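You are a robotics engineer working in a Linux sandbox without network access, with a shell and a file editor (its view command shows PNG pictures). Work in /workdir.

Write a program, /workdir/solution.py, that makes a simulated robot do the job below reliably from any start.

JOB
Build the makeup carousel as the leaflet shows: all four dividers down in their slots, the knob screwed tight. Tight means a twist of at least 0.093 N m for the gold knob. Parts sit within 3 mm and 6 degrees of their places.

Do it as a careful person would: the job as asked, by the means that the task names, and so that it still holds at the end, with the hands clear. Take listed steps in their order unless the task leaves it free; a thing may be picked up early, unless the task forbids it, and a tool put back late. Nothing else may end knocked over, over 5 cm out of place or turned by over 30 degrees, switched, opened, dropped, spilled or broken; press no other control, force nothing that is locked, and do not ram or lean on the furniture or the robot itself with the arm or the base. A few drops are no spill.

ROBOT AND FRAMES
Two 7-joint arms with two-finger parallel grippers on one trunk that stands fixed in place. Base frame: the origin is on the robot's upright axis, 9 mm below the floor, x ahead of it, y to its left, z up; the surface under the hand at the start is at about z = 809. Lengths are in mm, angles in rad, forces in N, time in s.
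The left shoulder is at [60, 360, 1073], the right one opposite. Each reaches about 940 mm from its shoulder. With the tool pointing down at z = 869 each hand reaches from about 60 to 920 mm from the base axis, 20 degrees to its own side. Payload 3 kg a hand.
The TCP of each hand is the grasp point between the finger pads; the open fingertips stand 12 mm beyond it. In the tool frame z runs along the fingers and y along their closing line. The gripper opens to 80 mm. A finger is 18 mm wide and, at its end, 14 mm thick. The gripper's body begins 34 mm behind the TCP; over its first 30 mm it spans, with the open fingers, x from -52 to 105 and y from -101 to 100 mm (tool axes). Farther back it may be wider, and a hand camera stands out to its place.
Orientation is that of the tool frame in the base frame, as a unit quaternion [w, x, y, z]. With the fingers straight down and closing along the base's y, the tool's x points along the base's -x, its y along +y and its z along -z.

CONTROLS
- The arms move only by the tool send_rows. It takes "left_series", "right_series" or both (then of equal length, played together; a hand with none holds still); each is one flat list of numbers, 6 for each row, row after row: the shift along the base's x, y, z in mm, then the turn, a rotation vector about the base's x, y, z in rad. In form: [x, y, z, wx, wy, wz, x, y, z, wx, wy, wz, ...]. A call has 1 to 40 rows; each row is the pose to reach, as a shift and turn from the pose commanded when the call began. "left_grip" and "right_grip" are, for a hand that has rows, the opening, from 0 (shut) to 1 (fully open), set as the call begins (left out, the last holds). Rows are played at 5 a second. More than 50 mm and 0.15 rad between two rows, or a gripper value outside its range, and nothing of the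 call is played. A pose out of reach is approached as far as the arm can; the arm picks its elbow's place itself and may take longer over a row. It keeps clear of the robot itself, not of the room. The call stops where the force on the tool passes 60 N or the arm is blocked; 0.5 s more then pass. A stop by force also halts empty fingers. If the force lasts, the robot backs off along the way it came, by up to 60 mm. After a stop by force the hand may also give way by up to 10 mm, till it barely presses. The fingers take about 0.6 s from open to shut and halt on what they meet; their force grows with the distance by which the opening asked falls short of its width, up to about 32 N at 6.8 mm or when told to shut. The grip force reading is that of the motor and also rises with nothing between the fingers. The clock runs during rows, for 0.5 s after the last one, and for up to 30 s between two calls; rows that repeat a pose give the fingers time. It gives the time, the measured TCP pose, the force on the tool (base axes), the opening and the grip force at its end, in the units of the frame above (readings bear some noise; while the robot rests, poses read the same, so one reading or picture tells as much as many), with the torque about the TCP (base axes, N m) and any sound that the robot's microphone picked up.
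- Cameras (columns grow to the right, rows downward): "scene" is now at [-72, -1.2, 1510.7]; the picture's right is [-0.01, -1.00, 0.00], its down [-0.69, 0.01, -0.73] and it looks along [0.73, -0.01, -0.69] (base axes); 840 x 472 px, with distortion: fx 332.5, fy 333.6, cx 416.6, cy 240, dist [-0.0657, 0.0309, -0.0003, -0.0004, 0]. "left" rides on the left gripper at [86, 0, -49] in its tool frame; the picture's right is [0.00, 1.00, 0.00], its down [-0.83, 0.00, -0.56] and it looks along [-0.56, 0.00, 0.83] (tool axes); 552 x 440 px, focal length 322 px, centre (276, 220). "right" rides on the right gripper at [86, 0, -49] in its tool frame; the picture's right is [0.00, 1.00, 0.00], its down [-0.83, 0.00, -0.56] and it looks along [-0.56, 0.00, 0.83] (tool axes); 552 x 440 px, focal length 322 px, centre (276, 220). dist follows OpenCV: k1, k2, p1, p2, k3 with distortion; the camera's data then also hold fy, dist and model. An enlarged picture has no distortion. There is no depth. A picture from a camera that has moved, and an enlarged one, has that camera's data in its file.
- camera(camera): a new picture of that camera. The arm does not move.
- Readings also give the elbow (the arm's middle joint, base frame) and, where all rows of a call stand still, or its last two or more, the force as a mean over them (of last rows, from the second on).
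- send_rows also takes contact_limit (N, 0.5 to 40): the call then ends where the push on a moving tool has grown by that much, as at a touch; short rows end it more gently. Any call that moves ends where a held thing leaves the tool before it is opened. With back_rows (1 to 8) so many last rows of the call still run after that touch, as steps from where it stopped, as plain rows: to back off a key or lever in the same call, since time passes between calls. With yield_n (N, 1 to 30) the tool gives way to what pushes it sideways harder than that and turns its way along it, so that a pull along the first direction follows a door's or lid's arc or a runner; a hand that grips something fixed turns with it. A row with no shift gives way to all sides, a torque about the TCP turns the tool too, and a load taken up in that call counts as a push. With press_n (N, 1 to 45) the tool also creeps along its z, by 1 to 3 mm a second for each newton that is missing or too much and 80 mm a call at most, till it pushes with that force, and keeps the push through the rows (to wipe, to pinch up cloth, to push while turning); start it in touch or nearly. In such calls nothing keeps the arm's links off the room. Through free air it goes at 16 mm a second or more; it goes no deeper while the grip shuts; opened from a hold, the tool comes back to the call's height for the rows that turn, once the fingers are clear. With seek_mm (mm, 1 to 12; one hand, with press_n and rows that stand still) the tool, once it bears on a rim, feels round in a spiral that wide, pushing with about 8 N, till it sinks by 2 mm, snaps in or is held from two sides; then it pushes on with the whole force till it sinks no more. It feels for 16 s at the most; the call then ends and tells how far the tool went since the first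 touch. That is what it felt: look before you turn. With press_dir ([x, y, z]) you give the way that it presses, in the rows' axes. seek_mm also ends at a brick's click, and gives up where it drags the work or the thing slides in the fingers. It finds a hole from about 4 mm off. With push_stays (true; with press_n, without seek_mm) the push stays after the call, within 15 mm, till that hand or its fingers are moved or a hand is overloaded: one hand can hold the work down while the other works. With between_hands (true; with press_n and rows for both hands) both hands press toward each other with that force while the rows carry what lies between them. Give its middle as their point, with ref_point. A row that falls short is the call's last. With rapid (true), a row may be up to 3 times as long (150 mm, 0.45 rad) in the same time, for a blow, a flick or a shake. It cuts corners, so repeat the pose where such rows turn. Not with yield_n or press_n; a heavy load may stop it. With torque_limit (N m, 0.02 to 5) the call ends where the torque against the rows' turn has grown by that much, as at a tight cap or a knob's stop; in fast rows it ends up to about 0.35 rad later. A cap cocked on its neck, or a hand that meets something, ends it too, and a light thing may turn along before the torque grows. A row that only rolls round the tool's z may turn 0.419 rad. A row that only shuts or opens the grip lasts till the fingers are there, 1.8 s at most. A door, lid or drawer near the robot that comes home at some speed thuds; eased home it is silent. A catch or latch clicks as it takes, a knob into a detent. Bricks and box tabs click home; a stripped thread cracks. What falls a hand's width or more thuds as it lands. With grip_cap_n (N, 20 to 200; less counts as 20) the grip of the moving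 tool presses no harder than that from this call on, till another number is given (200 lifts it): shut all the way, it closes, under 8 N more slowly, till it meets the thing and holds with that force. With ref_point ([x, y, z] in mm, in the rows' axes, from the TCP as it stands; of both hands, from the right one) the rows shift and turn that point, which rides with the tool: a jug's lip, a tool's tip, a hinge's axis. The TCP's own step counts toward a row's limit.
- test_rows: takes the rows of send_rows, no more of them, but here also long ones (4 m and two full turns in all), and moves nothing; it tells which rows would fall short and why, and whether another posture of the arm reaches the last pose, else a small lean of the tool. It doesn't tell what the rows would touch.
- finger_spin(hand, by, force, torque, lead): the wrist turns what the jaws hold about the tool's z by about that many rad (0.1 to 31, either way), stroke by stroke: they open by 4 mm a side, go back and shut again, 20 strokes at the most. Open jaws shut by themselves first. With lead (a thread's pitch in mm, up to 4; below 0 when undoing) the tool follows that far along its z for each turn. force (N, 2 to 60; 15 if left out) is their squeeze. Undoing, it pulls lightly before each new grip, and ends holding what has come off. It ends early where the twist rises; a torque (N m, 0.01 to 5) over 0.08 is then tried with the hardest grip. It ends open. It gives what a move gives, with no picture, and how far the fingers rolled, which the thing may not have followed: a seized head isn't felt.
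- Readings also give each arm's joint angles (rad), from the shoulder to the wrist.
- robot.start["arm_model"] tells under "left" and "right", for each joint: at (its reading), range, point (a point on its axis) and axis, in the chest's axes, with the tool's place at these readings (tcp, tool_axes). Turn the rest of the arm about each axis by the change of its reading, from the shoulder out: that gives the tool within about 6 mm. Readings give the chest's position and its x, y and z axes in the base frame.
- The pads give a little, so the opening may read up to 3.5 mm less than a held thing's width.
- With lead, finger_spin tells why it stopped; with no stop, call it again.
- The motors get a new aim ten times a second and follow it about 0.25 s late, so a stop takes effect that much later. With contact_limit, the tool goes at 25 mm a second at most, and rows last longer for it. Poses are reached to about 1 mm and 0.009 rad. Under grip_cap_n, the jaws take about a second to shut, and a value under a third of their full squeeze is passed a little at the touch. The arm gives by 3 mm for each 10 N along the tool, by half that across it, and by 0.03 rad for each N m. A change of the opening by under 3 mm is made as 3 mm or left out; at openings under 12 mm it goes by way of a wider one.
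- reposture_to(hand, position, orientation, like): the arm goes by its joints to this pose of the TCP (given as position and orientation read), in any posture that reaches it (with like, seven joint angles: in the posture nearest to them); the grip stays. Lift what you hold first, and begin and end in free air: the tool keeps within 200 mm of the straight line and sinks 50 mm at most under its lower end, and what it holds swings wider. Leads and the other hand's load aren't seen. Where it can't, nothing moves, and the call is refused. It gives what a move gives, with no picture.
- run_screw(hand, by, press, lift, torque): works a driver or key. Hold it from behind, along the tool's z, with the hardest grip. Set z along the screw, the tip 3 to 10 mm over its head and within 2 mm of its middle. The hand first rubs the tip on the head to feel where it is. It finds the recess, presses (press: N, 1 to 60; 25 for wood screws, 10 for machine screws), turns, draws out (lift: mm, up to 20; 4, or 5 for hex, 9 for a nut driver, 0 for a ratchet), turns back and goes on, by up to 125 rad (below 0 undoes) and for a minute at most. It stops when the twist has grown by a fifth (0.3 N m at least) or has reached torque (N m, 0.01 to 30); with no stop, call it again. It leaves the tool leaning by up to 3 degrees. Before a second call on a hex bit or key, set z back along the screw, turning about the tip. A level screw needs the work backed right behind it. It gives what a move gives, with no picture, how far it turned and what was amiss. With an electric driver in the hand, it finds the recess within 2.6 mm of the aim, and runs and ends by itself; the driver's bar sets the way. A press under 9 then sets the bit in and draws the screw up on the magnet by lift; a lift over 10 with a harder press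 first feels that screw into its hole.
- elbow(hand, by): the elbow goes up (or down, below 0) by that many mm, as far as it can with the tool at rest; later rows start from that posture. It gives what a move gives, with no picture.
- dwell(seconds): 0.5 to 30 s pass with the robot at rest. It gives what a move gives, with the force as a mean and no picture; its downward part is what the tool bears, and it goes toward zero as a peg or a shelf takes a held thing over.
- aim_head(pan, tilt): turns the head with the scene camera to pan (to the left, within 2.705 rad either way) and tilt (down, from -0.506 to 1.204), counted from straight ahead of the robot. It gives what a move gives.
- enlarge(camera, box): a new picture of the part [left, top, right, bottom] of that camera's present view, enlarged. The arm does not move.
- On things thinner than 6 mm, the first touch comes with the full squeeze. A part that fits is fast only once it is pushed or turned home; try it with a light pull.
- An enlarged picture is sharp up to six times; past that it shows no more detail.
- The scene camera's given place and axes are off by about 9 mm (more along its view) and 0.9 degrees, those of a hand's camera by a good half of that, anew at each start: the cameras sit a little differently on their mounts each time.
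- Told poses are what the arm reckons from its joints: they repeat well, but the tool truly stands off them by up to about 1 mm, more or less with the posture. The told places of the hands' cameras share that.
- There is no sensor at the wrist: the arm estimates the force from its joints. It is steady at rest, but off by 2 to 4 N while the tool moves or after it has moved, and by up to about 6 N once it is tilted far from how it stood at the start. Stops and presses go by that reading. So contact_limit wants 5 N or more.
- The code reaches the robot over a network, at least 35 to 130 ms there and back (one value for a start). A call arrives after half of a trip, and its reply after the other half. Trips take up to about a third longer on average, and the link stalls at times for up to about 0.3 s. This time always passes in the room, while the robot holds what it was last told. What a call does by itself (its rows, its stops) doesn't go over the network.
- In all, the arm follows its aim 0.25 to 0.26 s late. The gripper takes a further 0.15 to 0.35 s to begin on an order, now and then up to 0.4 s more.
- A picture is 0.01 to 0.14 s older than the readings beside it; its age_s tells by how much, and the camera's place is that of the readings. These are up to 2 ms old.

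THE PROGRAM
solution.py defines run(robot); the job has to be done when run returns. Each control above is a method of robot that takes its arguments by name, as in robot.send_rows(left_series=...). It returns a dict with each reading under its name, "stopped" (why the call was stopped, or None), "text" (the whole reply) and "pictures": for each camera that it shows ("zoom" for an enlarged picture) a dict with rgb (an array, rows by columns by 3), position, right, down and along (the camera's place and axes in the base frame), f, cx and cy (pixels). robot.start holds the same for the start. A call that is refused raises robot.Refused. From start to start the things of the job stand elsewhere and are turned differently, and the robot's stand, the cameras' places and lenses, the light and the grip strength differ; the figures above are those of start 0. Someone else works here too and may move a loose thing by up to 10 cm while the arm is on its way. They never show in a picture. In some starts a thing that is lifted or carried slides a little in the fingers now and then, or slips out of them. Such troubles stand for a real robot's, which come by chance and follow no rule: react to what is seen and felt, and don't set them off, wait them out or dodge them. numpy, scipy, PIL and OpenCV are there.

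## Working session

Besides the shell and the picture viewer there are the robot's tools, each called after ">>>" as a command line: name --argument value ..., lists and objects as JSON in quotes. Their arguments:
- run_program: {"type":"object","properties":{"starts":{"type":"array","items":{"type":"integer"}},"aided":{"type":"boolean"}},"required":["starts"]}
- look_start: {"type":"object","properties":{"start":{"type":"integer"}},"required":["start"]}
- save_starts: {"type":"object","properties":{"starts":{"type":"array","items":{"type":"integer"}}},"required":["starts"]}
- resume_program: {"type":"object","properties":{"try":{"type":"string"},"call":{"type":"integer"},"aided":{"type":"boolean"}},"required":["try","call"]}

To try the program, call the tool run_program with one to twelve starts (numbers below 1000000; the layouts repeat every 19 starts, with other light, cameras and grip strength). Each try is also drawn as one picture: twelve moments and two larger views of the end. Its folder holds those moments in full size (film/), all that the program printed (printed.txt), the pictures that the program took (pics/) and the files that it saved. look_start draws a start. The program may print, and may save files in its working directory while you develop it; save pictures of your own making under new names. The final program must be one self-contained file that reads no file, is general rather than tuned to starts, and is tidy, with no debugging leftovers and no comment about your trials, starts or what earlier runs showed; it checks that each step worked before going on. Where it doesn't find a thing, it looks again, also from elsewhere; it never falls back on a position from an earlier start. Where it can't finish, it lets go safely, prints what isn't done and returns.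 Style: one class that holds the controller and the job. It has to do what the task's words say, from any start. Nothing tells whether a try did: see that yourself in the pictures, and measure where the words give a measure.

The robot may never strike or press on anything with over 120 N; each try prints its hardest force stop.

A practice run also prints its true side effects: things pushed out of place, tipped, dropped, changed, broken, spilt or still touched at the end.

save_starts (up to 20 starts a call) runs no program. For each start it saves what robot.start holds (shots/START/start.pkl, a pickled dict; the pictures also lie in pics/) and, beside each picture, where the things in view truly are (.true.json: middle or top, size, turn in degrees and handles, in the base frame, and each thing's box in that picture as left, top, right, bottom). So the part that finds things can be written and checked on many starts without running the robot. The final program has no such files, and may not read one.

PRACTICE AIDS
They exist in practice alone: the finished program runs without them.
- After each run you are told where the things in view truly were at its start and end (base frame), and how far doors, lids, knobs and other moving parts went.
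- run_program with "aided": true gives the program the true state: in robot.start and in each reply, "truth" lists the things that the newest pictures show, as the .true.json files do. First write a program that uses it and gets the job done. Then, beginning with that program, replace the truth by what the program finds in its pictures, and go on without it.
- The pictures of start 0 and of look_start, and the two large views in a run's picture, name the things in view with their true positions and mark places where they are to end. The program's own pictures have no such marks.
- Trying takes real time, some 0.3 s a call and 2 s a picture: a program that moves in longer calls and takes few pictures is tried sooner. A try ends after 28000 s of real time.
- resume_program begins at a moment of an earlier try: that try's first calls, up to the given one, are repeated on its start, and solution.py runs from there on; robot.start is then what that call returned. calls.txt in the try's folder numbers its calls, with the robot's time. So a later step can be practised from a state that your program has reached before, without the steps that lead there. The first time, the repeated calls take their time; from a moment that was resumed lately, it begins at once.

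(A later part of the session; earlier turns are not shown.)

>>> run_program --starts '[27,29,31,34,35,36,37]' --aided true

```text
start 27: the program ran to its end; ended at 995 s after 452 calls; force stops 0; side effects: none; picture: runs/024_start27/film.png
truly, at the start (base frame, mm): carousel foot middle [730.0, 40.0, 890.0], turned -84.0 degrees; steel bearing middle [620.0, -9.0, 811.0], turned 57.0 degrees; large carousel tray middle [692.0, 234.0, 831.0], turned -149.0 degrees; gold spacer middle [678.0, -357.0, 826.0], turned 83.0 degrees; small carousel tray middle [703.0, -162.0, 820.0], turned -170.0 degrees; pink lipstick plate middle [764.0, -305.0, 815.0], turned 14.0 degrees; pink divider middle [623.0, 371.0, 829.0], turned -84.0 degrees; pink divider middle [670.0, 376.0, 829.0], turned -84.0 degrees; pink divider middle [716.0, 381.0, 829.0], turned -84.0 degrees; pink divider middle [763.0, 385.0, 829.0], turned -84.0 degrees; gold knob middle [752.0, -61.0, 822.0], turned -85.0 degrees; carousel work board middle [715.0, 38.0, 809.0], turned -84.0 degrees; dabber dish middle [921.0, -216.0, 889.0], slid to -0.0 (shut 0.0, open 4.0); polish remover dabber middle [921.0, -216.0, 840.0], turned -85.0 degrees; carousel leaflet middle [938.0, 72.0, 938.0], turned -85.0 degrees
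truly, at the end (base frame, mm): carousel foot middle [729.0, 39.0, 890.0], turned -89.0 degrees; large carousel tray middle [729.0, 39.0, 853.0], turned -7.0 degrees; gold spacer middle [729.0, 39.0, 897.0], turned 127.0 degrees; small carousel tray middle [729.0, 39.0, 930.0], turned -175.0 degrees; pink lipstick plate middle [729.0, 39.0, 952.0], turned 9.0 degrees; pink divider middle [723.0, -3.0, 855.0], turned 83.0 degrees; pink divider middle [772.0, 34.0, 855.0], turned 173.0 degrees; pink divider middle [734.0, 84.0, 855.0], turned -97.0 degrees; pink divider middle [686.0, 45.0, 855.0], turned -7.0 degrees; gold knob middle [729.0, 39.0, 977.0], turned -74.0 degrees
truly, parts that move: dabber dish slides from 0 (shut) to 4 (open) mm: -0 at the start, -0 to -0 on the way, -0 at the end; nail care drawer slides from 0 (shut) to 425 (open) mm: 0 at the start, 0 to 0 on the way, 0 at the end; face powder lid turns from 0 (shut) to 120 (open) degrees: -0 at the start, -0 to -0 on the way, -0 at the end; makeup drawer slides from 0 (shut) to 425 (open) mm: 42.1 at the start, 42.1 to 42.1 on the way, 42.1 at the end
375 knob: the other hand cannot take it as it is held
452 The carousel is built and its knob is tight.
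[] cpu 243 pics 193

start 29: the program ran to its end; ended at 1071 s after 484 calls; force stops 0; side effects: none; picture: runs/024_start29/film.png
truly, at the start (base frame, mm): carousel foot middle [597.0, -83.0, 898.0], turned -91.0 degrees; steel bearing middle [504.0, -211.0, 819.0], turned 21.0 degrees; large carousel tray middle [577.0, 124.0, 839.0], turned 175.0 degrees; gold spacer middle [472.0, -419.0, 835.0], turned 111.0 degrees; small carousel tray middle [624.0, -269.0, 829.0], turned -91.0 degrees; pink lipstick plate middle [646.0, -404.0, 823.0], turned 14.0 degrees; pink divider middle [527.0, 259.0, 837.0], turned -91.0 degrees; pink divider middle [574.0, 259.0, 837.0], turned -91.0 degrees; pink divider middle [621.0, 258.0, 837.0], turned -91.0 degrees; pink divider middle [668.0, 258.0, 837.0], turned -91.0 degrees; gold knob middle [659.0, -598.0, 822.0], turned -175.0 degrees; dabber dish middle [756.0, -370.0, 897.0], slid to -0.0 (shut 0.0, open 4.0); polish remover dabber middle [756.0, -370.0, 849.0], turned -91.0 degrees; spare toothbrush head middle [751.0, 216.0, 845.0], turned -91.0 degrees; spare toothbrush head middle [751.0, 186.0, 845.0], turned -91.0 degrees; tweezers middle [762.0, 291.0, 810.0], turned -11.0 degrees
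truly, at the end (base frame, mm): carousel foot middle [597.0, -83.0, 898.0], turned -91.0 degrees; large carousel tray middle [597.0, -83.0, 862.0], turned -27.0 degrees; gold spacer middle [597.0, -84.0, 906.0], turned 156.0 degrees; small carousel tray middle [597.0, -84.0, 939.0], turned -90.0 degrees; pink lipstick plate middle [597.0, -84.0, 960.0], turned 14.0 degrees; pink divider middle [577.0, -122.0, 864.0], turned 63.0 degrees; pink divider middle [636.0, -104.0, 864.0], turned 153.0 degrees; pink divider middle [618.0, -44.0, 864.0], turned -117.0 degrees; pink divider middle [558.0, -63.0, 864.0], turned -27.0 degrees; gold knob middle [597.0, -83.0, 985.0], turned -178.0 degrees; dabber dish middle [756.0, -370.0, 897.0], slid to -0.0 (shut 0.0, open 4.0)
truly, parts that move: dabber dish slides from 0 (shut) to 4 (open) mm: -0 at the start, -0 to -0 on the way, -0 at the end; nail care drawer slides from 0 (shut) to 425 (open) mm: 0 at the start, 0 to 0 on the way, 0 at the end; makeup drawer slides from 0 (shut) to 425 (open) mm: 36.9 at the start, 36.9 to 36.9 on the way, 36.9 at the end
377 knob: the other hand cannot take it as it is held
484 The carousel is built and its knob is tight.
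[] cpu 251 pics 201

start 31: the program ran to its end; ended at 999 s after 466 calls; force stops 0; side effects: none; picture: runs/024_start31/film.png
truly, at the start (base frame, mm): carousel foot middle [680.0, -211.0, 883.0], turned -97.0 degrees; steel bearing middle [578.0, -336.0, 808.0], turned 108.0 degrees; large carousel tray middle [693.0, -39.0, 827.0], turned -85.0 degrees; gold spacer middle [634.0, -481.0, 822.0], turned 149.0 degrees; small carousel tray middle [687.0, -389.0, 817.0], turned -97.0 degrees; pink lipstick plate middle [690.0, -632.0, 809.0], turned -174.0 degrees; pink divider middle [648.0, 120.0, 825.0], turned -97.0 degrees; pink divider middle [692.0, 115.0, 825.0], turned -97.0 degrees; pink divider middle [736.0, 110.0, 825.0], turned -97.0 degrees; pink divider middle [781.0, 105.0, 825.0], turned -97.0 degrees; gold knob middle [552.0, -487.0, 819.0], turned -119.0 degrees; carousel work board middle [666.0, -209.0, 806.0], turned -97.0 degrees; spare toothbrush head middle [878.0, 55.0, 834.0], turned -97.0 degrees; spare toothbrush head middle [875.0, 25.0, 834.0], turned -97.0 degrees; tweezers middle [894.0, 118.0, 799.0], turned -17.0 degrees; pacifier middle [910.0, 238.0, 819.0], turned -97.0 degrees
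truly, at the end (base frame, mm): carousel foot middle [680.0, -209.0, 883.0], turned -101.0 degrees; large carousel tray middle [680.0, -210.0, 848.0], turned 98.0 degrees; gold spacer middle [680.0, -210.0, 890.0], turned -167.0 degrees; small carousel tray middle [680.0, -210.0, 922.0], turned -103.0 degrees; pink lipstick plate middle [680.0, -210.0, 942.0], turned -134.0 degrees; pink divider middle [721.0, -204.0, 850.0], turned 8.0 degrees; pink divider middle [686.0, -250.0, 850.0], turned 98.0 degrees; pink divider middle [639.0, -216.0, 850.0], turned 8.0 degrees; pink divider middle [674.0, -169.0, 850.0], turned -81.0 degrees; gold knob middle [680.0, -209.0, 966.0], turned 46.0 degrees
truly, parts that move: dabber dish slides from 0 (shut) to 4 (open) mm: -0 at the start, -0 to -0 on the way, -0 at the end; nail care drawer slides from 0 (shut) to 425 (open) mm: 0 at the start, 0 to 0 on the way, 0 at the end; makeup drawer slides from 0 (shut) to 425 (open) mm: 0 at the start, 0 to 0 on the way, 0 at the end
279 spacer: it slipped out of the fingers
466 The carousel is built and its knob is tight.
[] cpu 270 pics 197

start 34: the program ran to its end; ended at 939 s after 422 calls; force stops 0; side effects: none; picture: runs/024_start34/film.png
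truly, at the start (base frame, mm): carousel foot middle [698.0, -38.0, 893.0], turned -90.0 degrees; steel bearing middle [627.0, -171.0, 814.0], turned 17.0 degrees; large carousel tray middle [679.0, 186.0, 834.0], turned 179.0 degrees; gold spacer middle [639.0, -413.0, 829.0], turned 110.0 degrees; small carousel tray middle [729.0, -223.0, 823.0], turned -90.0 degrees; pink lipstick plate middle [730.0, -369.0, 818.0], turned -90.0 degrees; pink divider middle [622.0, 302.0, 832.0], turned -90.0 degrees; pink divider middle [669.0, 303.0, 832.0], turned -90.0 degrees; pink divider middle [715.0, 303.0, 832.0], turned -90.0 degrees; pink divider middle [762.0, 304.0, 832.0], turned -90.0 degrees; gold knob middle [615.0, -282.0, 825.0], turned 129.0 degrees; carousel work board middle [683.0, -38.0, 812.0], turned -90.0 degrees; dabber dish middle [864.0, -349.0, 892.0], slid to -0.0 (shut 0.0, open 4.0); spare toothbrush head middle [850.0, 236.0, 840.0], turned -90.0 degrees; spare toothbrush head middle [850.0, 206.0, 840.0], turned -90.0 degrees; tweezers middle [860.0, 311.0, 805.0], turned -10.0 degrees
truly, at the end (base frame, mm): carousel foot middle [697.0, -37.0, 893.0], turned -94.0 degrees; large carousel tray middle [698.0, -38.0, 857.0], turned 28.0 degrees; gold spacer middle [698.0, -38.0, 900.0], turned 162.0 degrees; small carousel tray middle [698.0, -38.0, 933.0], turned -92.0 degrees; pink lipstick plate middle [698.0, -38.0, 955.0], turned -84.0 degrees; pink divider middle [735.0, -18.0, 858.0], turned -152.0 degrees; pink divider middle [718.0, -77.0, 858.0], turned 117.0 degrees; pink divider middle [659.0, -59.0, 858.0], turned 28.0 degrees; pink divider middle [677.0, 0.0, 858.0], turned -62.0 degrees; gold knob middle [697.0, -37.0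, 980.0], turned 26.0 degrees
truly, parts that move: dabber dish slides from 0 (shut) to 4 (open) mm: -0 at the start, -0 to -0 on the way, -0 at the end; nail care drawer slides from 0 (shut) to 425 (open) mm: 0 at the start, 0 to 0 on the way, 0 at the end; makeup drawer slides from 0 (shut) to 425 (open) mm: 0 at the start, 0 to 0 on the way, 0 at the end
422 The carousel is built and its knob is tight.
[] cpu 243 pics 182

start 35: the program ran to its end; ended at 1196 s after 570 calls; force stops 0; side effects: none; picture: runs/024_start35/film.png
truly, at the start (base frame, mm): carousel foot middle [724.0, 69.0, 894.0], turned -87.0 degrees; steel bearing middle [724.0, -55.0, 817.0], turned 172.0 degrees; large carousel tray middle [665.0, 252.0, 837.0], turned -124.0 degrees; gold spacer middle [692.0, -280.0, 832.0], turned 82.0 degrees; small carousel tray middle [718.0, -181.0, 826.0], turned 99.0 degrees; pink lipstick plate middle [803.0, -339.0, 820.0], turned 109.0 degrees; pink divider middle [638.0, 401.0, 835.0], turned -87.0 degrees; pink divider middle [683.0, 403.0, 835.0], turned -87.0 degrees; pink divider middle [729.0, 405.0, 835.0], turned -87.0 degrees; pink divider middle [775.0, 407.0, 835.0], turned -87.0 degrees; gold knob middle [626.0, -230.0, 828.0], turned -109.0 degrees; dabber dish middle [898.0, -209.0, 895.0], slid to -0.0 (shut 0.0, open 4.0); carousel work board middle [709.0, 69.0, 815.0], turned -87.0 degrees; polish remover dabber middle [898.0, -209.0, 846.0], turned -87.0 degrees; carousel leaflet middle [929.0, 78.0, 949.0], turned -88.0 degrees; spare toothbrush head middle [864.0, 346.0, 843.0], turned -87.0 degrees
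truly, at the end (base frame, mm): carousel foot middle [724.0, 69.0, 894.0], turned -89.0 degrees; large carousel tray middle [725.0, 69.0, 859.0], turned 82.0 degrees; gold spacer middle [725.0, 69.0, 902.0], turned 170.0 degrees; small carousel tray middle [725.0, 69.0, 934.0], turned 103.0 degrees; pink lipstick plate middle [724.0, 69.0, 955.0], turned 123.0 degrees; pink divider middle [719.0, 27.0, 860.0], turned 82.0 degrees; pink divider middle [767.0, 64.0, 860.0], turned 172.0 degrees; pink divider middle [730.0, 111.0, 860.0], turned -98.0 degrees; pink divider middle [682.0, 75.0, 860.0], turned -8.0 degrees; gold knob middle [724.0, 69.0, 980.0], turned -99.0 degrees
truly, parts that move: dabber dish slides from 0 (shut) to 4 (open) mm: -0 at the start, -0 to -0 on the way, -0 at the end; nail care drawer slides from 0 (shut) to 425 (open) mm: 49.5 at the start, 49.5 to 49.5 on the way, 49.5 at the end; makeup drawer slides from 0 (shut) to 425 (open) mm: 0 at the start, 0 to 0 on the way, 0 at the end
241 divider: it does not sit well in the fingers
263 divider: the other hand cannot take it as it is held
284 divider: the other hand cannot take it as it is held
305 divider: the other hand cannot take it as it is held
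492 knob: the right hand cannot fit it as it is held
570 The carousel is built and its knob is tight.
[] cpu 298 pics 232

start 36: the program ran to its end; ended at 915 s after 443 calls; force stops 0; side effects: none; picture: runs/024_start36/film.png
truly, at the start (base frame, mm): carousel foot middle [605.0, -130.0, 884.0], turned 72.0 degrees; steel bearing middle [533.0, -274.0, 806.0], turned -75.0 degrees; large carousel tray middle [579.0, 55.0, 826.0], turned -18.0 degrees; gold spacer middle [501.0, -336.0, 821.0], turned -93.0 degrees; small carousel tray middle [641.0, -307.0, 815.0], turned -93.0 degrees; pink lipstick plate middle [604.0, -538.0, 809.0], turned 29.0 degrees; pink divider middle [564.0, 214.0, 824.0], turned -93.0 degrees; pink divider middle [610.0, 212.0, 824.0], turned -93.0 degrees; pink divider middle [656.0, 210.0, 824.0], turned -93.0 degrees; pink divider middle [702.0, 208.0, 824.0], turned -93.0 degrees; gold knob middle [542.0, -396.0, 817.0], turned 177.0 degrees; spare toothbrush head middle [786.0, 168.0, 832.0], turned -93.0 degrees; spare toothbrush head middle [785.0, 138.0, 832.0], turned -93.0 degrees; carousel work board middle [606.0, -123.0, 804.0], turned -93.0 degrees; tweezers middle [800.0, 243.0, 797.0], turned -13.0 degrees; pacifier middle [805.0, 353.0, 817.0], turned -93.0 degrees
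truly, at the end (base frame, mm): carousel foot middle [606.0, -131.0, 884.0], turned 71.0 degrees; large carousel tray middle [606.0, -131.0, 848.0], turned 158.0 degrees; gold spacer middle [606.0, -131.0, 891.0], turned -75.0 degrees; small carousel tray middle [606.0, -131.0, 924.0], turned -95.0 degrees; pink lipstick plate middle [606.0, -131.0, 945.0], turned 37.0 degrees; pink divider middle [591.0, -170.0, 850.0], turned 68.0 degrees; pink divider middle [646.0, -147.0, 850.0], turned 158.0 degrees; pink divider middle [623.0, -91.0, 850.0], turned -112.0 degrees; pink divider middle [568.0, -116.0, 850.0], turned -22.0 degrees; gold knob middle [606.0, -131.0, 969.0], turned 171.0 degrees; dabber dish middle [769.0, -416.0, 884.0], slid to -0.0 (shut 0.0, open 4.0)
truly, parts that move: dabber dish slides from 0 (shut) to 4 (open) mm: -0 at the start, -0 to -0 on the way, -0 at the end; nail care drawer slides from 0 (shut) to 425 (open) mm: 0 at the start, 0 to 0 on the way, 0 at the end; makeup mirror head turns from 0 (shut) to 40 (open) degrees: 0 at the start, 0 to 0 on the way, 0 at the end; face powder lid turns from 0 (shut) to 120 (open) degrees: -0 at the start, -0 to -0 on the way, -0 at the end; makeup drawer slides from 0 (shut) to 425 (open) mm: 60.5 at the start, 60.5 to 60.5 on the way, 60.5 at the end
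42 bearing: there is less room round it than it seemed
443 The carousel is built and its knob is tight.
[] cpu 243 pics 193

start 37: the program ran to its end; ended at 216 s after 127 calls; force stops 0; side effects: none; picture: runs/024_start37/film.png
truly, at the start (base frame, mm): carousel foot middle [619.0, -110.0, 884.0], turned -87.0 degrees; steel bearing middle [563.0, -235.0, 806.0], turned -87.0 degrees; large carousel tray middle [602.0, 70.0, 825.0], turned -75.0 degrees; gold spacer middle [521.0, -310.0, 821.0], turned 42.0 degrees; small carousel tray middle [659.0, -292.0, 815.0], turned -87.0 degrees; pink lipstick plate middle [651.0, -433.0, 809.0], turned 91.0 degrees; pink divider middle [526.0, 226.0, 824.0], turned -87.0 degrees; pink divider middle [573.0, 229.0, 824.0], turned -87.0 degrees; pink divider middle [619.0, 232.0, 824.0], turned -87.0 degrees; pink divider middle [666.0, 234.0, 824.0], turned -87.0 degrees; gold knob middle [561.0, -499.0, 817.0], turned 110.0 degrees; carousel work board middle [605.0, -111.0, 803.0], turned -87.0 degrees; dabber dish middle [797.0, -384.0, 883.0], slid to -0.0 (shut 0.0, open 4.0); spare toothbrush head middle [754.0, 169.0, 831.0], turned -87.0 degrees; spare toothbrush head middle [752.0, 199.0, 831.0], turned -87.0 degrees; carousel leaflet middle [822.0, -97.0, 918.0], turned -87.0 degrees
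truly, at the end (base frame, mm): carousel foot middle [650.0, -161.0, 884.0], turned -87.0 degrees; steel bearing middle [563.0, -235.0, 806.0], turned -87.0 degrees; large carousel tray middle [602.0, 70.0, 825.0], turned -75.0 degrees; gold spacer middle [521.0, -310.0, 821.0], turned 42.0 degrees; small carousel tray middle [659.0, -292.0, 815.0], turned -87.0 degrees; pink lipstick plate middle [651.0, -433.0, 809.0], turned 91.0 degrees; pink divider middle [526.0, 226.0, 824.0], turned -87.0 degrees; pink divider middle [573.0, 229.0, 824.0], turned -87.0 degrees; pink divider middle [619.0, 232.0, 824.0], turned -87.0 degrees; pink divider middle [666.0, 234.0, 824.0], turned -87.0 degrees; gold knob middle [561.0, -499.0, 817.0], turned 110.0 degrees
truly, parts that move: dabber dish slides from 0 (shut) to 4 (open) mm: -0 at the start, -0 to -0 on the way, -0 at the end; nail care drawer slides from 0 (shut) to 425 (open) mm: 0 at the start, 0 to 0 on the way, 0 at the end
31 survey: the foot is not to be seen
62 survey: the foot is not to be seen
95 survey: the foot is not to be seen
127 survey: the foot is not to be seen
127 Stopped: the kit could not be found. Not done: foot, bearing, large tray, divider, divider, divider, divider, spacer, small tray, plate, knob.
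[] cpu 49 pics 72
```

```bash
cd /workdir/dev; sed -n 1,227p p4_find.py
```

```text
    # ---------------------------------------------------------------- finding things

    def viewpoint(self, hand, point, yaw, distance, lean=0.15):
        """The tool pose from which a hand's camera has a point in the middle of its picture."""
        return self.shift(*point) @ self.tool(yaw, lean) @ self.shift(*-self.outward(self.mount[hand], (0, 0, distance)))

    def find_board(self, overview, pictures):
        """Finds the board roughly, and takes its colour as each camera's reference."""
        guesses = [self.shift(*self.gaze_point()) @ self.turn(z=yaw) for yaw in np.linspace(-0.4, 0.4, 33)]
        guesses = self.search("board", guesses, (220, 260, 0), overview, 9, count=4, cover=())
        score, self.board.pose = self.best_fit("board", guesses, pictures, (20, 20, 15, 0, 0, 0.03), first=16)
        if score < 0.35:
            raise RuntimeError("the work board is not to be seen")
        samples = {camera: [] for camera in self.tint}
        for picture in pictures:
            pixels = self.project(picture, self.appearance("board", self.board.pose, picture, ())[2]).astype(int)
            columns, rows = pixels[((pixels >= 0) & (pixels < picture.rgb.shape[1::-1])).all(1)].T
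            samples[picture.camera].extend(self.hues(cv2.blur(picture.rgb, (5, 5))[rows, columns]))
            picture.cache.clear()
        self.tint.update({camera: np.median(hues, 0) for camera, hues in samples.items() if hues})

    def gauge(self, pictures, first=4.0):
        """Measures the kit's size and the board's height by the foot and the large tray."""
        scales, start = [], self.scale
        for part in (self.tray, self.foot):
            self.scale = start
            part.pose = self.fit(part.kind, part.pose, pictures, (3, 3, 3, 0, 0, 0), first=first, sizing=0.03)
            part.seen = self.score(part.kind, part.pose, pictures) > LIKELY
            scales += [self.scale] * int(part.seen)
        if not self.foot.seen:
            raise RuntimeError("the foot is not to be seen")
        self.scale = np.mean(scales)
        self.foot.pose = self.fit("foot", self.foot.pose, pictures, (3, 3, 3, 0, 0, 0), first=1.5)
        self.board.pose[2, 3] += self.foot.pose[2, 3] - self.ground(self.foot.pose[:3, 3])

    def leaflet(self):
        lower, upper = np.array(LEAFLET, float)
        edge = np.linspace(lower, upper, 20)
        return self.outward(self.board.pose, np.linspace(edge, edge * (1, -1, 1), 25).reshape(-1, 3))

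    def map_fixtures(self):
        rim = self.along_lines(self.board_outline(), 4)[:, :3] - (0, 0, 4)
        fixed = [self.box_points(RAILS, 4) * self.scale, rim * self.scale, self.box_points(KEEP_CLEAR, 18)]
        self.fixtures = np.vstack([self.outward(self.board.pose, np.vstack(fixed)), self.leaflet()])

    def survey(self, attempt):
        """Calibrates the cameras, then finds the board and the foot."""
        pictures = self.calibration_pictures(attempt)
        if attempt == 0:
            self.calibrate(pictures)
            self.rest_joints = {hand: list(self.state[hand + "_joint angles"]) for hand in SIDE}
        pictures = [self.look("scene", self.gaze_point(), 340), *pictures[2:-2]]
        overview = pictures[:1 + 2 * attempt]
        self.find_board(overview, pictures)
        for part in (self.tray, self.foot):
            guesses = self.search(part.kind, [self.board.pose], (160, 480, 0), overview, 5, count=3)
            guesses = [self.search(part.kind, [guess], (20, 12, 16), pictures, 4)[0] for guess in guesses]
            part.pose = self.best_fit(part.kind, guesses, pictures, (8, 8, 8, 0, 0, 0))[1]
        self.gauge(pictures)
        turned = [self.board.pose @ self.turn(z=yaw) for yaw in np.linspace(-0.03, 0.03, 11)]
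        guess = self.search("board", turned, (20, 40, 0), pictures, 3)[0]
        self.board.pose = self.fit("board", guess, pictures, (5, 5, 0, 0, 0, 0.01))
        self.map_fixtures()
        for divider, stand in zip(self.dividers, STANDS):
            divider.pose = self.board.pose @ self.shift(*np.multiply(stand, self.scale)) @ self.turn(z=PI / 2)
            divider.seen = True
        middle = self.outward(self.foot.pose, (0, 0, 70))
        pictures = [self.look("scene", middle, 130)]
        for hand, side in SIDE.items():
            for yaw in (0.3, 1.5):
                self.travel(hand, self.viewpoint(hand, middle, -side * yaw, 260, lean=0.1))
                pictures.append(self.look(hand, middle, 125))
            self.park(hand)
        self.gauge(pictures, first=2.5)
        self.foot.fitted = True

    def possible(self, part, poses):
        """Those of a part's poses that are on the counter, off the fixtures and not another part's."""
        twins = [self.middle(other.kind, other.pose) for other in self.others(part) if other.kind == part.kind]

        def sound(pose):
            middle = self.middle(part.kind, pose)
            return (all(np.linalg.norm(middle - twin) > 12 for twin in twins)
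                    and self.skin(part.kind, pose)[:, 2].min() > self.board.pose[2, 3] - BOARD[2] - 5
                    and self.box_distance(KEEP_CLEAR, self.inward(self.board.pose, [middle]))[0] > 8)

        return list(filter(sound, poses))

    def confirm(self, part, guesses, pictures, freedom, least=LIKELY, **how):
        """Takes the guess that fits best as a part's pose, if it is good enough; tells whether it was."""
        guesses, cover = self.possible(part, guesses), self.others(part)
        score, pose = self.best_fit(part.kind, guesses, pictures, freedom, cover, **how)
        if part.kind == "divider" and score > least - 0.2:
            flipped = pose @ self.flip(part.kind)
            if self.score("corners", flipped, pictures, cover) > self.score("corners", pose, pictures, cover) + 0.08:
                score, pose = self.best_fit(part.kind, [flipped], pictures, freedom, cover, **how)
        if score > least:
            part.pose = pose
        return score > least

    def find_stack(self):
        """Measures where the carousel stands and how its large tray is turned; gives pictures that agree on it."""
        middle, level, anchor = self.outward(self.foot.pose, (0, 0, 100)), (3, 3, 0, 0, 0, 0), self.tray
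        pictures, before = self.look_all(middle, 130), anchor.pose if anchor.fitted else self.seats(anchor.kind)[0]
        if not (anchor.fitted or anchor.tried and not anchor.hand and self.confirm(anchor, [before], pictures, level)):
            anchor, before = self.foot, self.foot.pose
        if not self.confirm(anchor, [anchor.pose], pictures, level):
            guesses = self.search(anchor.kind, [anchor.pose], (140, 140, 0), self.look_all(middle, 230), 3, count=4)
            pictures = self.look_all(middle + (guesses[0] - before)[:3, 3], 130)
            if not self.confirm(anchor, guesses, pictures, level, least=0.5):
                raise RuntimeError("the carousel is not to be seen")
        self.register(anchor, pictures)
        moved = self.shift(*(anchor.pose - before)[:3, 3])
        for part in self.parts:
            if part.fitted and part is not anchor:
                part.pose = moved @ part.pose
        if anchor is self.tray:
            self.turn_tray_to(self.fit_ribs(self.tray.pose, pictures, self.others(self.tray)))
            self.foot.pose = self.fit("foot", self.foot.pose, pictures, (1, 1, 0, 0, 0, 0), self.others(self.foot), first=1.5)
        return pictures

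    def register(self, anchor, pictures):
        """Places a part as the loaded hand's camera sees it, and shifts the other cameras till they agree."""
        loaded, cover = self.held.hand if self.held else None, self.others(anchor)
        for picture in sorted(pictures, key=lambda picture: picture.camera != loaded):
            guesses = [anchor.pose, *self.search(anchor.kind, [anchor.pose], (4, 4, 0), [picture], 0.7, cover=cover)]
            freedom = (1.5, 1.5, 0 if picture.camera == loaded else 1.5, 0, 0, 0)
            score, shown = self.best_fit(anchor.kind, guesses, [picture], freedom, cover, first=1.5)
            if score > LIKELY and picture.camera == loaded:
                anchor.pose = shown
            elif score > LIKELY:
                picture.pose = self.shift(*(anchor.pose - shown)[:3, 3]) @ picture.pose

    def turn_tray_to(self, pose):
        """Notes a new pose of the large tray, and of the dividers that stand in it."""
        change = pose @ np.linalg.inv(self.tray.pose)
        for part in (self.tray, *self.dividers):
            if part.fitted or part is self.tray:
                part.pose = change @ part.pose

    def attitudes(self, kind, tips, rolls=(0,)):
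        """Poses of a part about its middle, tipped by each of the angles toward every side."""
        centred = self.shift(*-self.middle(kind, np.eye(4)))
        return [self.turn(z=yaw) @ self.turn(x=tip) @ self.turn(y=roll) @ centred for tip in tips for roll in rolls
                for yaw in self.around(40 if kind == "divider" else 1 + int(27 * abs(np.sin(tip))))]

    def unexplained(self, part, pictures):
        """The pictures without the known parts of a part's colour."""
        alike = [self.skin(other.kind, other.pose) for other in self.others(part) if COLOUR[other.kind] == COLOUR[part.kind]]
        return [self.painted_over(picture, alike) for picture in pictures]

    def candidates(self, part, pictures):
        """Likely poses of a part at rest on the board or beside it."""
        poses = [self.board.pose @ self.shift(z=-self.skin(part.kind, pose)[:, 2].min()) @ pose
                 for pose in self.attitudes(part.kind, RESTING.get(part.kind, [0]))]
        return self.search(part.kind, poses, (190, 560, 0), self.unexplained(part, pictures), 2.0, count=8,
                           most=500 if len(poses) > 1 else None)

    def take_stock(self):
        """Finds the loose parts anew with the head's camera; gives its pictures."""
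        pictures = [self.look("scene", self.outward(self.board.pose, (10, y, 10)), 140) for y in (-350, 0, 340)]
        loose = [part for part in self.parts if not (part.fitted or part.seen and self.on_rod(part))]
        for part in loose:
            before = part.pose
            part.seen = part.seen and self.confirm(part, [part.pose], pictures, (3, 3, 0, 0, 0, 0.03), least=0.43)
            if self.apart(before, part.pose)[0] < 3:
                part.pose = before
        for part in loose:
            part.seen = part.seen or self.confirm(part, self.candidates(part, pictures), pictures,
                                                  (3, 3, 0, 0.05, 0.05, 0.1), least=SURE)
        return pictures

    def make_out(self, part, likely, spot, views):
        """Finds a part in close views of a spot: in one of the likely poses, or else however it lies."""
        freedom = (4, 4, 4, 0.15, 0.15, 0.15)
        if self.confirm(part, likely, views, freedom, least=0.85):
            return True
        poses = self.attitudes(part.kind, *TUMBLED.get(part.kind, [(0, 0.15, 0.3, 0.45, 0.6)]))
        guesses = self.search(part.kind, [self.shift(*spot) @ pose for pose in poses], (114, 114, 39),
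                              self.unexplained(part, views), 3, count=10, most=300 if part.kind in TUMBLED else 5000)
        return self.confirm(part, guesses + likely, views, freedom, least=SURE)

    def hunt(self, part, pictures):
        """Looks for a part from close by: at likely places first, then all along the board."""
        likely = self.possible(part, [part.pose, *self.candidates(part, pictures)])[:3]
        spots = [self.middle(part.kind, pose) for pose in likely] + [self.foot.pose[:3, 3]]
        spots += list(self.outward(self.board.pose, self.grid([20], np.linspace(480, -480, 7), [0])))
        visited = [np.zeros(3)]
        for spot in spots:
            spot = np.r_[spot[:2], self.board.pose[2, 3] + 35]
            hand = self.nearer_hand(spot)
            if cdist([spot], visited).min() < 50:
                continue
            visited.append(spot)
            views = []
            for yaw in (-0.7, 0.7):
                yaw += self.slack_yaw(hand, spot) + SIDE[hand] * 0.5
                self.travel(hand, self.viewpoint(hand, spot, yaw, 280, lean=0))
                views.append(self.look(hand, spot, 120))
            self.park(hand)
            views.append(self.look("scene", spot, 110))
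            part.seen = self.make_out(part, likely, spot, views)
            if part.seen:
                for twin in self.parts:
                    twin.seen = twin.seen or twin.kind == part.kind and self.make_out(twin, [twin.pose], spot, views)
                return
        raise RuntimeError("it is not to be seen")

    def sight(self, hand, part):
        """Measures a part with the camera of the hand that is about to take it."""
        kind = part.kind
        pictures = [self.look(camera, self.middle(kind, part.pose), self.radius(kind) + 16)
                    for camera in SIDE if camera in (hand, part.hand)]
        guesses = [part.pose] + [self.search(kind, [part.pose], (15, 15, height), pictures, 1.5, cover=self.others(part))[0]
                                 for height in (0, 9)]
        if not self.confirm(part, guesses, pictures, (4, 4, 4, 0.05, 0.05, 0.05), least=0.55, trust=0.15, first=2.5):
            part.seen = bool(part.hand)
            raise RuntimeError("it is no longer where it was")
        middle = self.middle(kind, part.pose)
        up = part.pose[:3, :3] @ self.unit(np.rint(0.55 * part.pose[2, :3]))
        level = self.shift(*middle) @ self.swing(up).T @ self.shift(*-middle) @ part.pose
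        level[2, 3] += self.ground(middle) - self.skin(kind, level)[:, 2].min()
        if np.all(np.less(self.apart(level, part.pose), (3, 0.05))):
            part.pose = self.fit(kind, level, pictures, (3, 3, 0.3, 0, 0, 0.03), self.others(part), first=1.5)
        if part is self.tray:
            part.pose = self.fit_ribs(part.pose, pictures, ())
```

```bash
cd /workdir/dev; cat p2_see.py; cat ../runs/024_start37/log.txt | cut -c1-160 | head
```

```text
    # ---------------------------------------------------------------- pictures

    def picture(self, camera, data):
        told = self.shift(*data["position"])
        told[:3, :3] = Rotation.from_matrix(np.c_[data["right"], data["down"], data["along"]]).as_matrix()
        hands = {hand: (self.pose(hand), self.opening(hand)) for hand in SIDE}
        if camera in self.mount:
            hands[camera] = (told @ np.linalg.inv(self.mount[camera]), self.opening(camera))
        return SimpleNamespace(camera=camera, rgb=np.asarray(data["rgb"], np.uint8), f=data["f"], told=told,
                               centre=np.array([data["cx"], data["cy"]]), pose=told @ self.camera_error[camera],
                               hands=hands, cache={})

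    def seen_from(self, camera, point):
        """A point in the present frame of a camera."""
        lens = self.robot.start["pictures"][camera]
        pose = self.picture(camera, lens).told if camera == "scene" else self.pose(camera) @ self.mount[camera]
        return self.inward(pose @ self.camera_error[camera], point)

    def look(self, camera, point, radius):
        """An enlarged picture of a ball round a point."""
        lens, local = self.robot.start["pictures"][camera], self.seen_from(camera, point)
        depth = max(local[2], 30)
        flat = local[:2] / depth
        k1, k2 = lens.get("dist", (0, 0))[:2]
        centre = flat * (1 + k1 * (flat @ flat) + k2 * (flat @ flat) ** 2) * lens["f"] + (lens["cx"], lens["cy"])
        whole = np.array(lens["rgb"].shape[1::-1])
        half = whole * np.clip(lens["f"] * radius / depth * np.hypot(1, flat[1]) / whole[1], 1 / 12, 1 / 2)
        centre = np.clip(centre, half, whole - half)
        box = [int(round(edge)) for edge in (*(centre - half), *(centre + half))]
        if half[1] > 0.46 * whole[1] and camera != "scene":
            return self.picture(camera, self.robot.camera(camera=camera)["pictures"][camera])
        return self.picture(camera, self.robot.enlarge(camera=camera, box=box)["pictures"]["zoom"])

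    def look_all(self, point, radius):
        """Pictures of a ball round a point from the head and from each hand that has it in view."""
        views = {hand: self.seen_from(hand, point) for hand in SIDE}
        hands = [hand for hand, (x, y, z) in views.items() if abs(x) < 0.85 * z and abs(y) < 0.68 * z]
        return [self.look(camera, point, radius) for camera in ["scene", *hands]]

    def painted_over(self, picture, outlines):
        """A copy of a picture with the hull of each set of points in the board's colour."""
        rgb = picture.rgb.copy()
        for points in outlines:
            cv2.fillConvexPoly(rgb, cv2.convexHull(self.project(picture, points).clip(-9e3, 9e3).astype(np.int32)), SLATE)
        return SimpleNamespace(**{**vars(picture), "rgb": rgb, "cache": {}})

    def project(self, picture, points):
        local = self.inward(picture.pose, points)
        return local[..., :2] / np.maximum(local[..., 2:], 1) * picture.f + picture.centre - 0.5

    def normals(self, picture, points, tangents):
        along = self.unit(self.project(picture, points + 0.1 * tangents) - self.project(picture, points))
        return along[:, ::-1] * (1, -1)

    def pixel_size(self, picture, point):
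        return max(self.inward(picture.pose, point)[2], 50) / picture.f

    @staticmethod
    def tones(picture, blur):
        """The picture, blurred, on a scale that makes edges in the shade count too."""
        return cv2.GaussianBlur(np.log(picture.rgb.astype(np.float32) + 30), (0, 0), blur)

    @staticmethod
    def hues(rgb):
        """How warm, how cold and how light pixels are."""
        red, green, blue = np.moveaxis(np.log(rgb.astype(np.float32) + 6), -1, 0)
        return np.stack([red - green, blue - green, green], -1)

    def colour_match(self, picture, rgb, colour):
        """How well pixels go with one of the kit's colours, from 0 to 1, judged against the board's."""
        warm, cold, light = np.moveaxis(self.hues(rgb) - self.tint[picture.camera], -1, 0)
        margins = {"gold": (-cold - 0.3, warm), "pink": (warm - 0.13, warm + cold + 0.15),
                   "white": (0.15 - abs(warm), 0.22 - abs(cold + 0.27), light + 1.0),
                   "grey": (0.15 - abs(warm), 0.25 - abs(cold + 0.15), 0.5 - light),
                   "slate": (0.25 - abs(warm), 0.2 - abs(cold), 0.4 - abs(light))}[colour]
        return np.clip(0.5 + np.min(margins, 0) / 0.12, 0, 1).astype(np.float32)

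    def evidence(self, picture, kind, point, step):
        """Maps of edges in eight directions, spread by about a step, and of the kind's colour, sharp and blurred."""
        shrink = 0.8 ** max(0, round(np.log(2 * self.pixel_size(picture, point) / step) / np.log(0.8)))
        key = shrink, COLOUR.get(kind, "grey")
        if key not in picture.cache:
            tones, rgb = (cv2.resize(image, None, fx=shrink, fy=shrink, interpolation=cv2.INTER_AREA)
                          for image in (self.tones(picture, 0.8), cv2.blur(picture.rgb, (3, 3))))
            dx, dy = cv2.Sobel(tones, -1, 1, 0, scale=1 / 8), cv2.Sobel(tones, -1, 0, 1, scale=1 / 8)
            xx, xy, yy = (dx * dx).sum(2), (dx * dy).sum(2), (dy * dy).sum(2)
            power = xx + yy + 1e-9
            strength = np.sqrt(power / (power + 0.03 ** 2 + 8 * np.percentile(power, 40)))
            maps = []
            for angle in self.around(8):
                agreement = ((xx - yy) * float(np.cos(angle)) + 2 * xy * float(np.sin(angle))) / power
                response = strength * np.clip((agreement - 0.55) / 0.35, 0, 1)
                maps.append(0.3 * response + 0.7 * cv2.dilate(response, np.ones((3, 3), np.uint8)))
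            colour = self.colour_match(picture, rgb, key[1])
            maps += [colour, cv2.GaussianBlur(colour, (0, 0), 8 * shrink / self.pixel_size(picture, point))]
            picture.cache[key] = np.pad(np.array(maps), ((0, 0), (1, 1), (1, 1)), constant_values=-1e-6)
        return picture.cache[key], shrink

    def sample(self, picture, kind, step, points, layers, offsets):
        """The evidence at the points when moved by each of the offsets; below 0 outside the picture."""
        maps, shrink = self.evidence(picture, kind, points.mean(0), step)
        local = self.inward(picture.pose, points).T.astype(np.float32)
        x, y, z = local[:, None] + (offsets @ picture.pose[:3, :3]).T.astype(np.float32)[..., None]
        gain = float(picture.f * shrink) / np.maximum(z, 1)
        columns = np.clip(x * gain + float(picture.centre[0] * shrink + 1), 0, maps.shape[2] - 1).astype(np.int32)
        rows = np.clip(y * gain + float(picture.centre[1] * shrink + 1), 0, maps.shape[1] - 1).astype(np.int32)
        return maps.take((np.array(layers, np.int32) * maps.shape[1] + rows) * maps.shape[2] + columns)

    def scores(self, kind, pose, offsets, pictures, step, cover=None):
        """How well the pictures bear out a thing at a pose moved by each of the offsets, from 0 to 1."""
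        found, seen = np.zeros((2, 2, len(offsets)))
        expected = np.zeros((2, 1))
        for picture in pictures:
            points, tangents, skin = self.appearance(kind, pose, picture, cover)
            if not len(points):
                continue
            normals = self.normals(picture, points, tangents)
            layers = np.r_[np.rint(np.arctan2(normals[:, 1], normals[:, 0]) * 8 / PI) % 8, np.full(len(skin), 8)]
            values = self.sample(picture, kind, step, np.vstack([points, skin]), layers, offsets)
            for i, some in enumerate((values[:, :len(points)], values[:, len(points):])):
                found[i] += some.sum(1)
                seen[i] += (some >= 0).sum(1)
                expected[i] += some.shape[1] / len(pictures)
        edges, colour = found / np.maximum(seen, np.maximum(0.6 * expected, [[12], [2]]))
        return edges * (0.25 + 0.75 * np.minimum(colour / 0.85, 1)) if kind in COLOUR else edges

    def score(self, kind, pose, pictures, cover=()):
        """The score of a fitted pose, with some allowance where several cameras have to agree."""
        step = 1.0 if len({picture.camera for picture in pictures}) == 1 else 2.0
        return self.scores(kind, pose, np.zeros((1, 3)), pictures, step, cover)[0]

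    def most_coloured(self, kind, point, offsets, pictures, step, most):
        """Those of the offsets that take a point deepest into patches of the kind's colour."""
        values = np.hstack([self.sample(picture, kind, step, point[None], [9], offsets) for picture in pictures])
        depth = values.sum(1) / np.maximum((values >= 0).sum(1), 1)
        return offsets[np.argsort(-depth)[:min(most, (depth > max(0.2, 0.5 * depth.max())).sum())]]

    def search(self, kind, poses, spread, pictures, step, count=1, cover=None, axes=None, most=None):
        """The best distinct poses within a spread, along the axes of the board or a pose, of the given ones.

        With most, only that many places in each tile of the spread are tried, chosen by their colour.
        """
        axes = (self.board.pose if axes is None else axes)[:3, :3]
        ranges = [np.arange(-(reach // step), reach // step + 1) * step for reach in spread]
        pieces = [np.array_split(values, 1 + len(values) // 40) for values in ranges]
        hits = []
        for tile in itertools.product(*pieces):
            places = self.grid(*tile) @ axes.T
            centre = places.mean(0)
            for pose in poses:
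                pose, offsets = self.shift(*centre) @ pose, places - centre
                if most:
                    offsets = self.most_coloured(kind, self.middle(kind, pose), offsets, pictures, step, most)
                if len(offsets):
                    scores = self.scores(kind, pose, offsets, pictures, step, cover)
                    hits.append((scores.max(), self.shift(*offsets[scores.argmax()]) @ pose))
        best = []
        for _, pose in sorted(hits, key=lambda hit: -hit[0]):
            if len(best) < count and all(np.any(np.greater(self.apart(pose, kept), (3 * step, 0.4))) for kept in best):
                best.append(pose)
        return best

    def edge_errors(self, picture, tones, points, tangents, reach):
        """For each point: the way across its edge, how far that way the picture has the edge, and a weight."""
        pixels, normals = self.project(picture, points), self.normals(picture, points, tangents)
        steps = np.linspace(-reach, reach, 17)
        across = pixels[:, None] + normals[:, None] * steps[:, None]
        sideways = normals[:, None, ::-1] * (-1, 1) * max(1.0, reach / 6)
        strips = sum(cv2.remap(tones, (across + k * sideways).astype(np.float32), None, cv2.INTER_CUBIC,
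                               borderMode=cv2.BORDER_REPLICATE) for k in (-1, 0, 1)) / 3
        slope = np.linalg.norm(strips[:, 2:] - strips[:, :-2], axis=2)
        before, here, after = slope[:, :-2], slope[:, 1:-1], slope[:, 2:]
        merit = here / (here + 0.12) * ((here > before) & (here >= after)) * np.exp(-2 * (steps[2:-2] / reach) ** 2)
        best = np.arange(len(points)), merit.argmax(1)
        fine = (after - before)[best] / (2 * (2 * here - before - after)[best] + 1e-6)
        errors = steps[2:-2][best[1]] + np.clip(fine, -0.5, 0.5) * reach / 8
        local = self.inward(picture.pose, points)
        depth = np.maximum(local[:, 2], 1)
        ways = np.c_[normals, -(normals * local[:, :2]).sum(1) / depth] @ picture.pose[:3, :3].T
        inside = ((pixels > 2) & (pixels < np.array(tones.shape[1::-1]) - 3)).all(1)
        return ways, errors * depth / picture.f, merit[best] * inside

    def fit(self, kind, pose, pictures, freedom, cover=(), frame=None, first=4.0, sizing=0.0):
        """Draws a pose onto the edges in the pictures.

        freedom holds the likely errors along and about the axes of frame (the base's axes at the
        thing if left out), first the widest search for an edge; sizing frees the kit's scale too.
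        """
        frame = self.shift(*pose[:3, 3]) if frame is None else frame
        start, start_scale = np.linalg.inv(frame) @ pose, self.scale
        freedom, change = np.r_[freedom, sizing], np.zeros(7)
        for reach in [reach for reach in (16, 8, 4, 2.5, 1.5, 0.9) if reach <= first]:
            grain = [self.pixel_size(picture, pose[:3, 3]) for picture in pictures]
            tones = [self.tones(picture, max(0.7, reach / size / 9)) for picture, size in zip(pictures, grain)]
            for _ in range(2):
                rows = [np.zeros((0, 9))]
                pivot = self.outward(frame, (change * freedom)[:3])
                for picture, image, size in zip(pictures, tones, grain):
                    points, tangents, _ = self.appearance(kind, pose, picture, cover)
                    if len(points):
                        ways, errors, weights = self.edge_errors(picture, image, points, tangents, max(3, reach / size))
                        weights /= 0.3 ** 2 + size ** 2 + (0.002 * size * picture.f) ** 2
                        rows.append(np.c_[ways @ frame[:3, :3], np.cross(points - pivot, ways) @ frame[:3, :3],
                                          (ways * (points - pose[:3, 3])).sum(1), errors, weights])
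                rows = np.vstack(rows)
                slopes, errors, step = rows[:, :7] * freedom, rows[:, 7], np.zeros(7)
                for width in (reach, reach / 2, reach / 4, reach / 4):
                    weighted = slopes.T * rows[:, 8] / (1 + ((errors - slopes @ step) / width) ** 2)
                    step = np.linalg.solve(weighted @ slopes + np.eye(7), weighted @ errors - change)
                change += step
                moved = change * freedom
                pose = frame @ self.shift(*moved[:3]) @ self.turn(*moved[3:6]) @ start
                self.scale = start_scale * (1 + moved[6])
        return pose

    def best_fit(self, kind, guesses, pictures, freedom, cover=(), trust=0.0, **how):
        """The score and pose of the guess that fits best; the first has a lead, larger by trust over distant ones."""
        poses = [self.fit(kind, guess, pictures, freedom, cover, **how) for guess in guesses]
        fits = [(self.score(kind, pose, pictures, cover), pose) for pose in poses]

        def merit(fit):
            distance, angle = self.apart(fit[1], guesses[0])
            return fit[0] + 0.03 * (fit is fits[0]) - trust * min((distance + 30 * angle) / 18, 1)

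        return max(fits, key=merit, default=(0.0, None))

    def fit_ribs(self, pose, pictures, cover):
        """Turns a pose of the large tray about its axis till the ribs of its slots fit."""
        poses = [pose @ self.turn(z=angle) for angle in np.linspace(-PI / 4, PI / 4, 120, endpoint=False)]
        scores = [self.scores("ribs", turned, np.zeros((1, 3)), pictures, 0.5, cover)[0] for turned in poses]
        pose = poses[np.argmax(np.roll(scores, 1) + 2 * np.array(scores) + np.roll(scores, -1))]
        return self.fit("ribs", pose, pictures, (0, 0, 0, 0, 0, 0.01), cover, pose, first=0.9)

    # ---------------------------------------------------------------- calibration

    def gaze_point(self):
        """Where the head looks, at about the height of a counter."""
        lens = self.robot.start["pictures"]["scene"]
        eye, along = np.array(lens["position"]), np.array(lens["along"])
        return eye + along * (810 - eye[2]) / along[2]

    def lookout(self, hand, x=410, y=385, z=1135, yaw=0.9, lean=0.5):
        """A pose high over the counter's front, looking inward; the default is where a hand waits."""
        return self.shift(x, SIDE[hand] * y + self.gaze_point()[1] / 2, z) @ self.tool(-SIDE[hand] * yaw, lean)

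    def calibration_pictures(self, attempt):
        pictures = [self.picture(hand, self.robot.camera(camera=hand)["pictures"][hand]) for hand in SIDE]
        for view in ((520, 190, 1130, 0.3, 0.25), (580, 300, 1210, 0.6, 0.15), (500, 350, 1090, 0.9, 0.4),
                     (410, 300, 1110, 0.3, 0.25)):
            view = np.add(view, attempt * np.array([15, 30, 10, -0.1, 0]))
            self.follow({hand: [self.lookout(hand, *view)] for hand in SIDE})
            pictures += [self.picture(hand, self.robot.camera(camera=hand)["pictures"][hand]) for hand in SIDE]
        self.follow({hand: [self.lookout(hand)] for hand in SIDE})
        return pictures + [self.look("scene", self.gaze_point() + (100, y, 30), 190) for y in (-200, 200)]

    def matched_rays(self, pictures):
        """Pairs of pictures, and rays in their cameras' frames, that show the same spot."""
        sift = cv2.SIFT_create(1200, contrastThreshold=0.015, enable_precise_upscale=True)
        features = []
        for picture in pictures:
            grey = cv2.cvtColor(picture.rgb, cv2.COLOR_RGB2GRAY)
            spots, looks = sift.detectAndCompute(grey if picture.camera == "scene" else grey[:320], None)
            flat = (np.array([spot.pt for spot in spots]) + 0.5 - picture.centre) / picture.f
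            features.append((self.unit(np.c_[flat, np.ones(len(flat))]), looks))
        pairs, rays = [], []
        for a, b in itertools.combinations(range(len(pictures)), 2):
            for match, second in cv2.BFMatcher().knnMatch(features[a][1], features[b][1], k=2):
                if match.distance < 0.7 * second.distance and not pictures[a].camera == pictures[b].camera == "scene":
                    pairs.append((a, b))
                    rays.append((features[a][0][match.queryIdx], features[b][0][match.trainIdx]))
        return np.array(pairs), np.array(rays)

    def place_camera(self, hand, pictures):
        """Shifts a hand's camera to where it sees the open fingers as they are."""
        seat = self.mount[hand] @ self.camera_error[hand]
        views = [SimpleNamespace(**{**vars(picture), "pose": seat}) for picture in pictures if picture.camera == hand]
        guesses = self.search("fingers", [np.eye(4)], (22, 16, 28), views, 1.3, axes=np.eye(4))
        _, fingers = self.best_fit("fingers", guesses, views, (5, 5, 5, 0, 0, 0), None, first=2.5)
        self.camera_error[hand] = np.linalg.inv(fingers @ self.mount[hand]) @ seat

    def calibrate(self, pictures):
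        """Finds how the three cameras sit on their mounts."""
        for hand in SIDE:
            mount = np.mean([np.linalg.inv(p.hands[hand][0]) @ p.told for p in pictures if p.camera == hand], 0)
            self.mount[hand] = self.shift(*mount[:3, 3]) @ self.turn(*self.rotvec(mount))
            self.place_camera(hand, pictures)
        pairs, rays = self.matched_rays(pictures)
        placed = dict(self.camera_error)

        def misses(values, kept):
            for hand, angles in zip(SIDE, values[:6].reshape(2, 3) * 0.01):
                about_fingers = np.linalg.inv(self.mount[hand]) @ self.turn(*angles) @ self.mount[hand]
                self.camera_error[hand] = about_fingers @ placed[hand]
            self.camera_error["scene"] = self.shift(*values[6:9] * 10) @ self.turn(*values[9:] * 0.015)
            poses = np.array([p.told @ self.camera_error[p.camera] for p in pictures])[pairs[kept]]
            a, b = np.einsum("nkij,nkj->kni", poses[..., :3, :3], rays[kept])
            baseline = poses[:, 0, :3, 3] - poses[:, 1, :3, 3]
            planes = np.cross(baseline, a), np.cross(baseline, b)
            return np.r_[1000 * (planes[0] * b).sum(1) / np.linalg.norm(np.hstack(planes), axis=1), values]

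        values, everything = np.zeros(12), np.ones(len(pairs), bool)
        for limit in (50, 8, 2.5):
            kept = abs(misses(values, everything)[:-12]) < limit
            values = least_squares(misses, values, args=(kept,), loss="soft_l1", f_scale=limit / 8).x
        misses(values, everything)
        for hand in SIDE:
            self.place_camera(hand, pictures)
        for picture in pictures:
            picture.pose = picture.told @ self.camera_error[picture.camera]

18/13 10s gauge 101.64 [618.74, -109.08, 800.87] err [-0.3, 0.9, 0.0] tilt 0/0
31/18 52s #### survey: the foot is not to be seen
49/31 64s gauge 101.56 [649.58, -160.84, 800.67] err [-0.4, 0.2, -0.3] tilt 0/0
62/36 103s #### survey: the foot is not to be seen
80/49 116s gauge 101.61 [649.61, -160.54, 800.82] err [-0.4, 0.5, -0.1] tilt 0/0
83/50 132s    reposture_to None
95/54 160s    reposture_to None
95/54 160s #### survey: the foot is not to be seen
113/67 172s gauge 101.6 [649.32, -160.64, 801.35] err [-0.7, 0.4, 0.5] tilt 0/0
121/70 202s    reposture_to None
```

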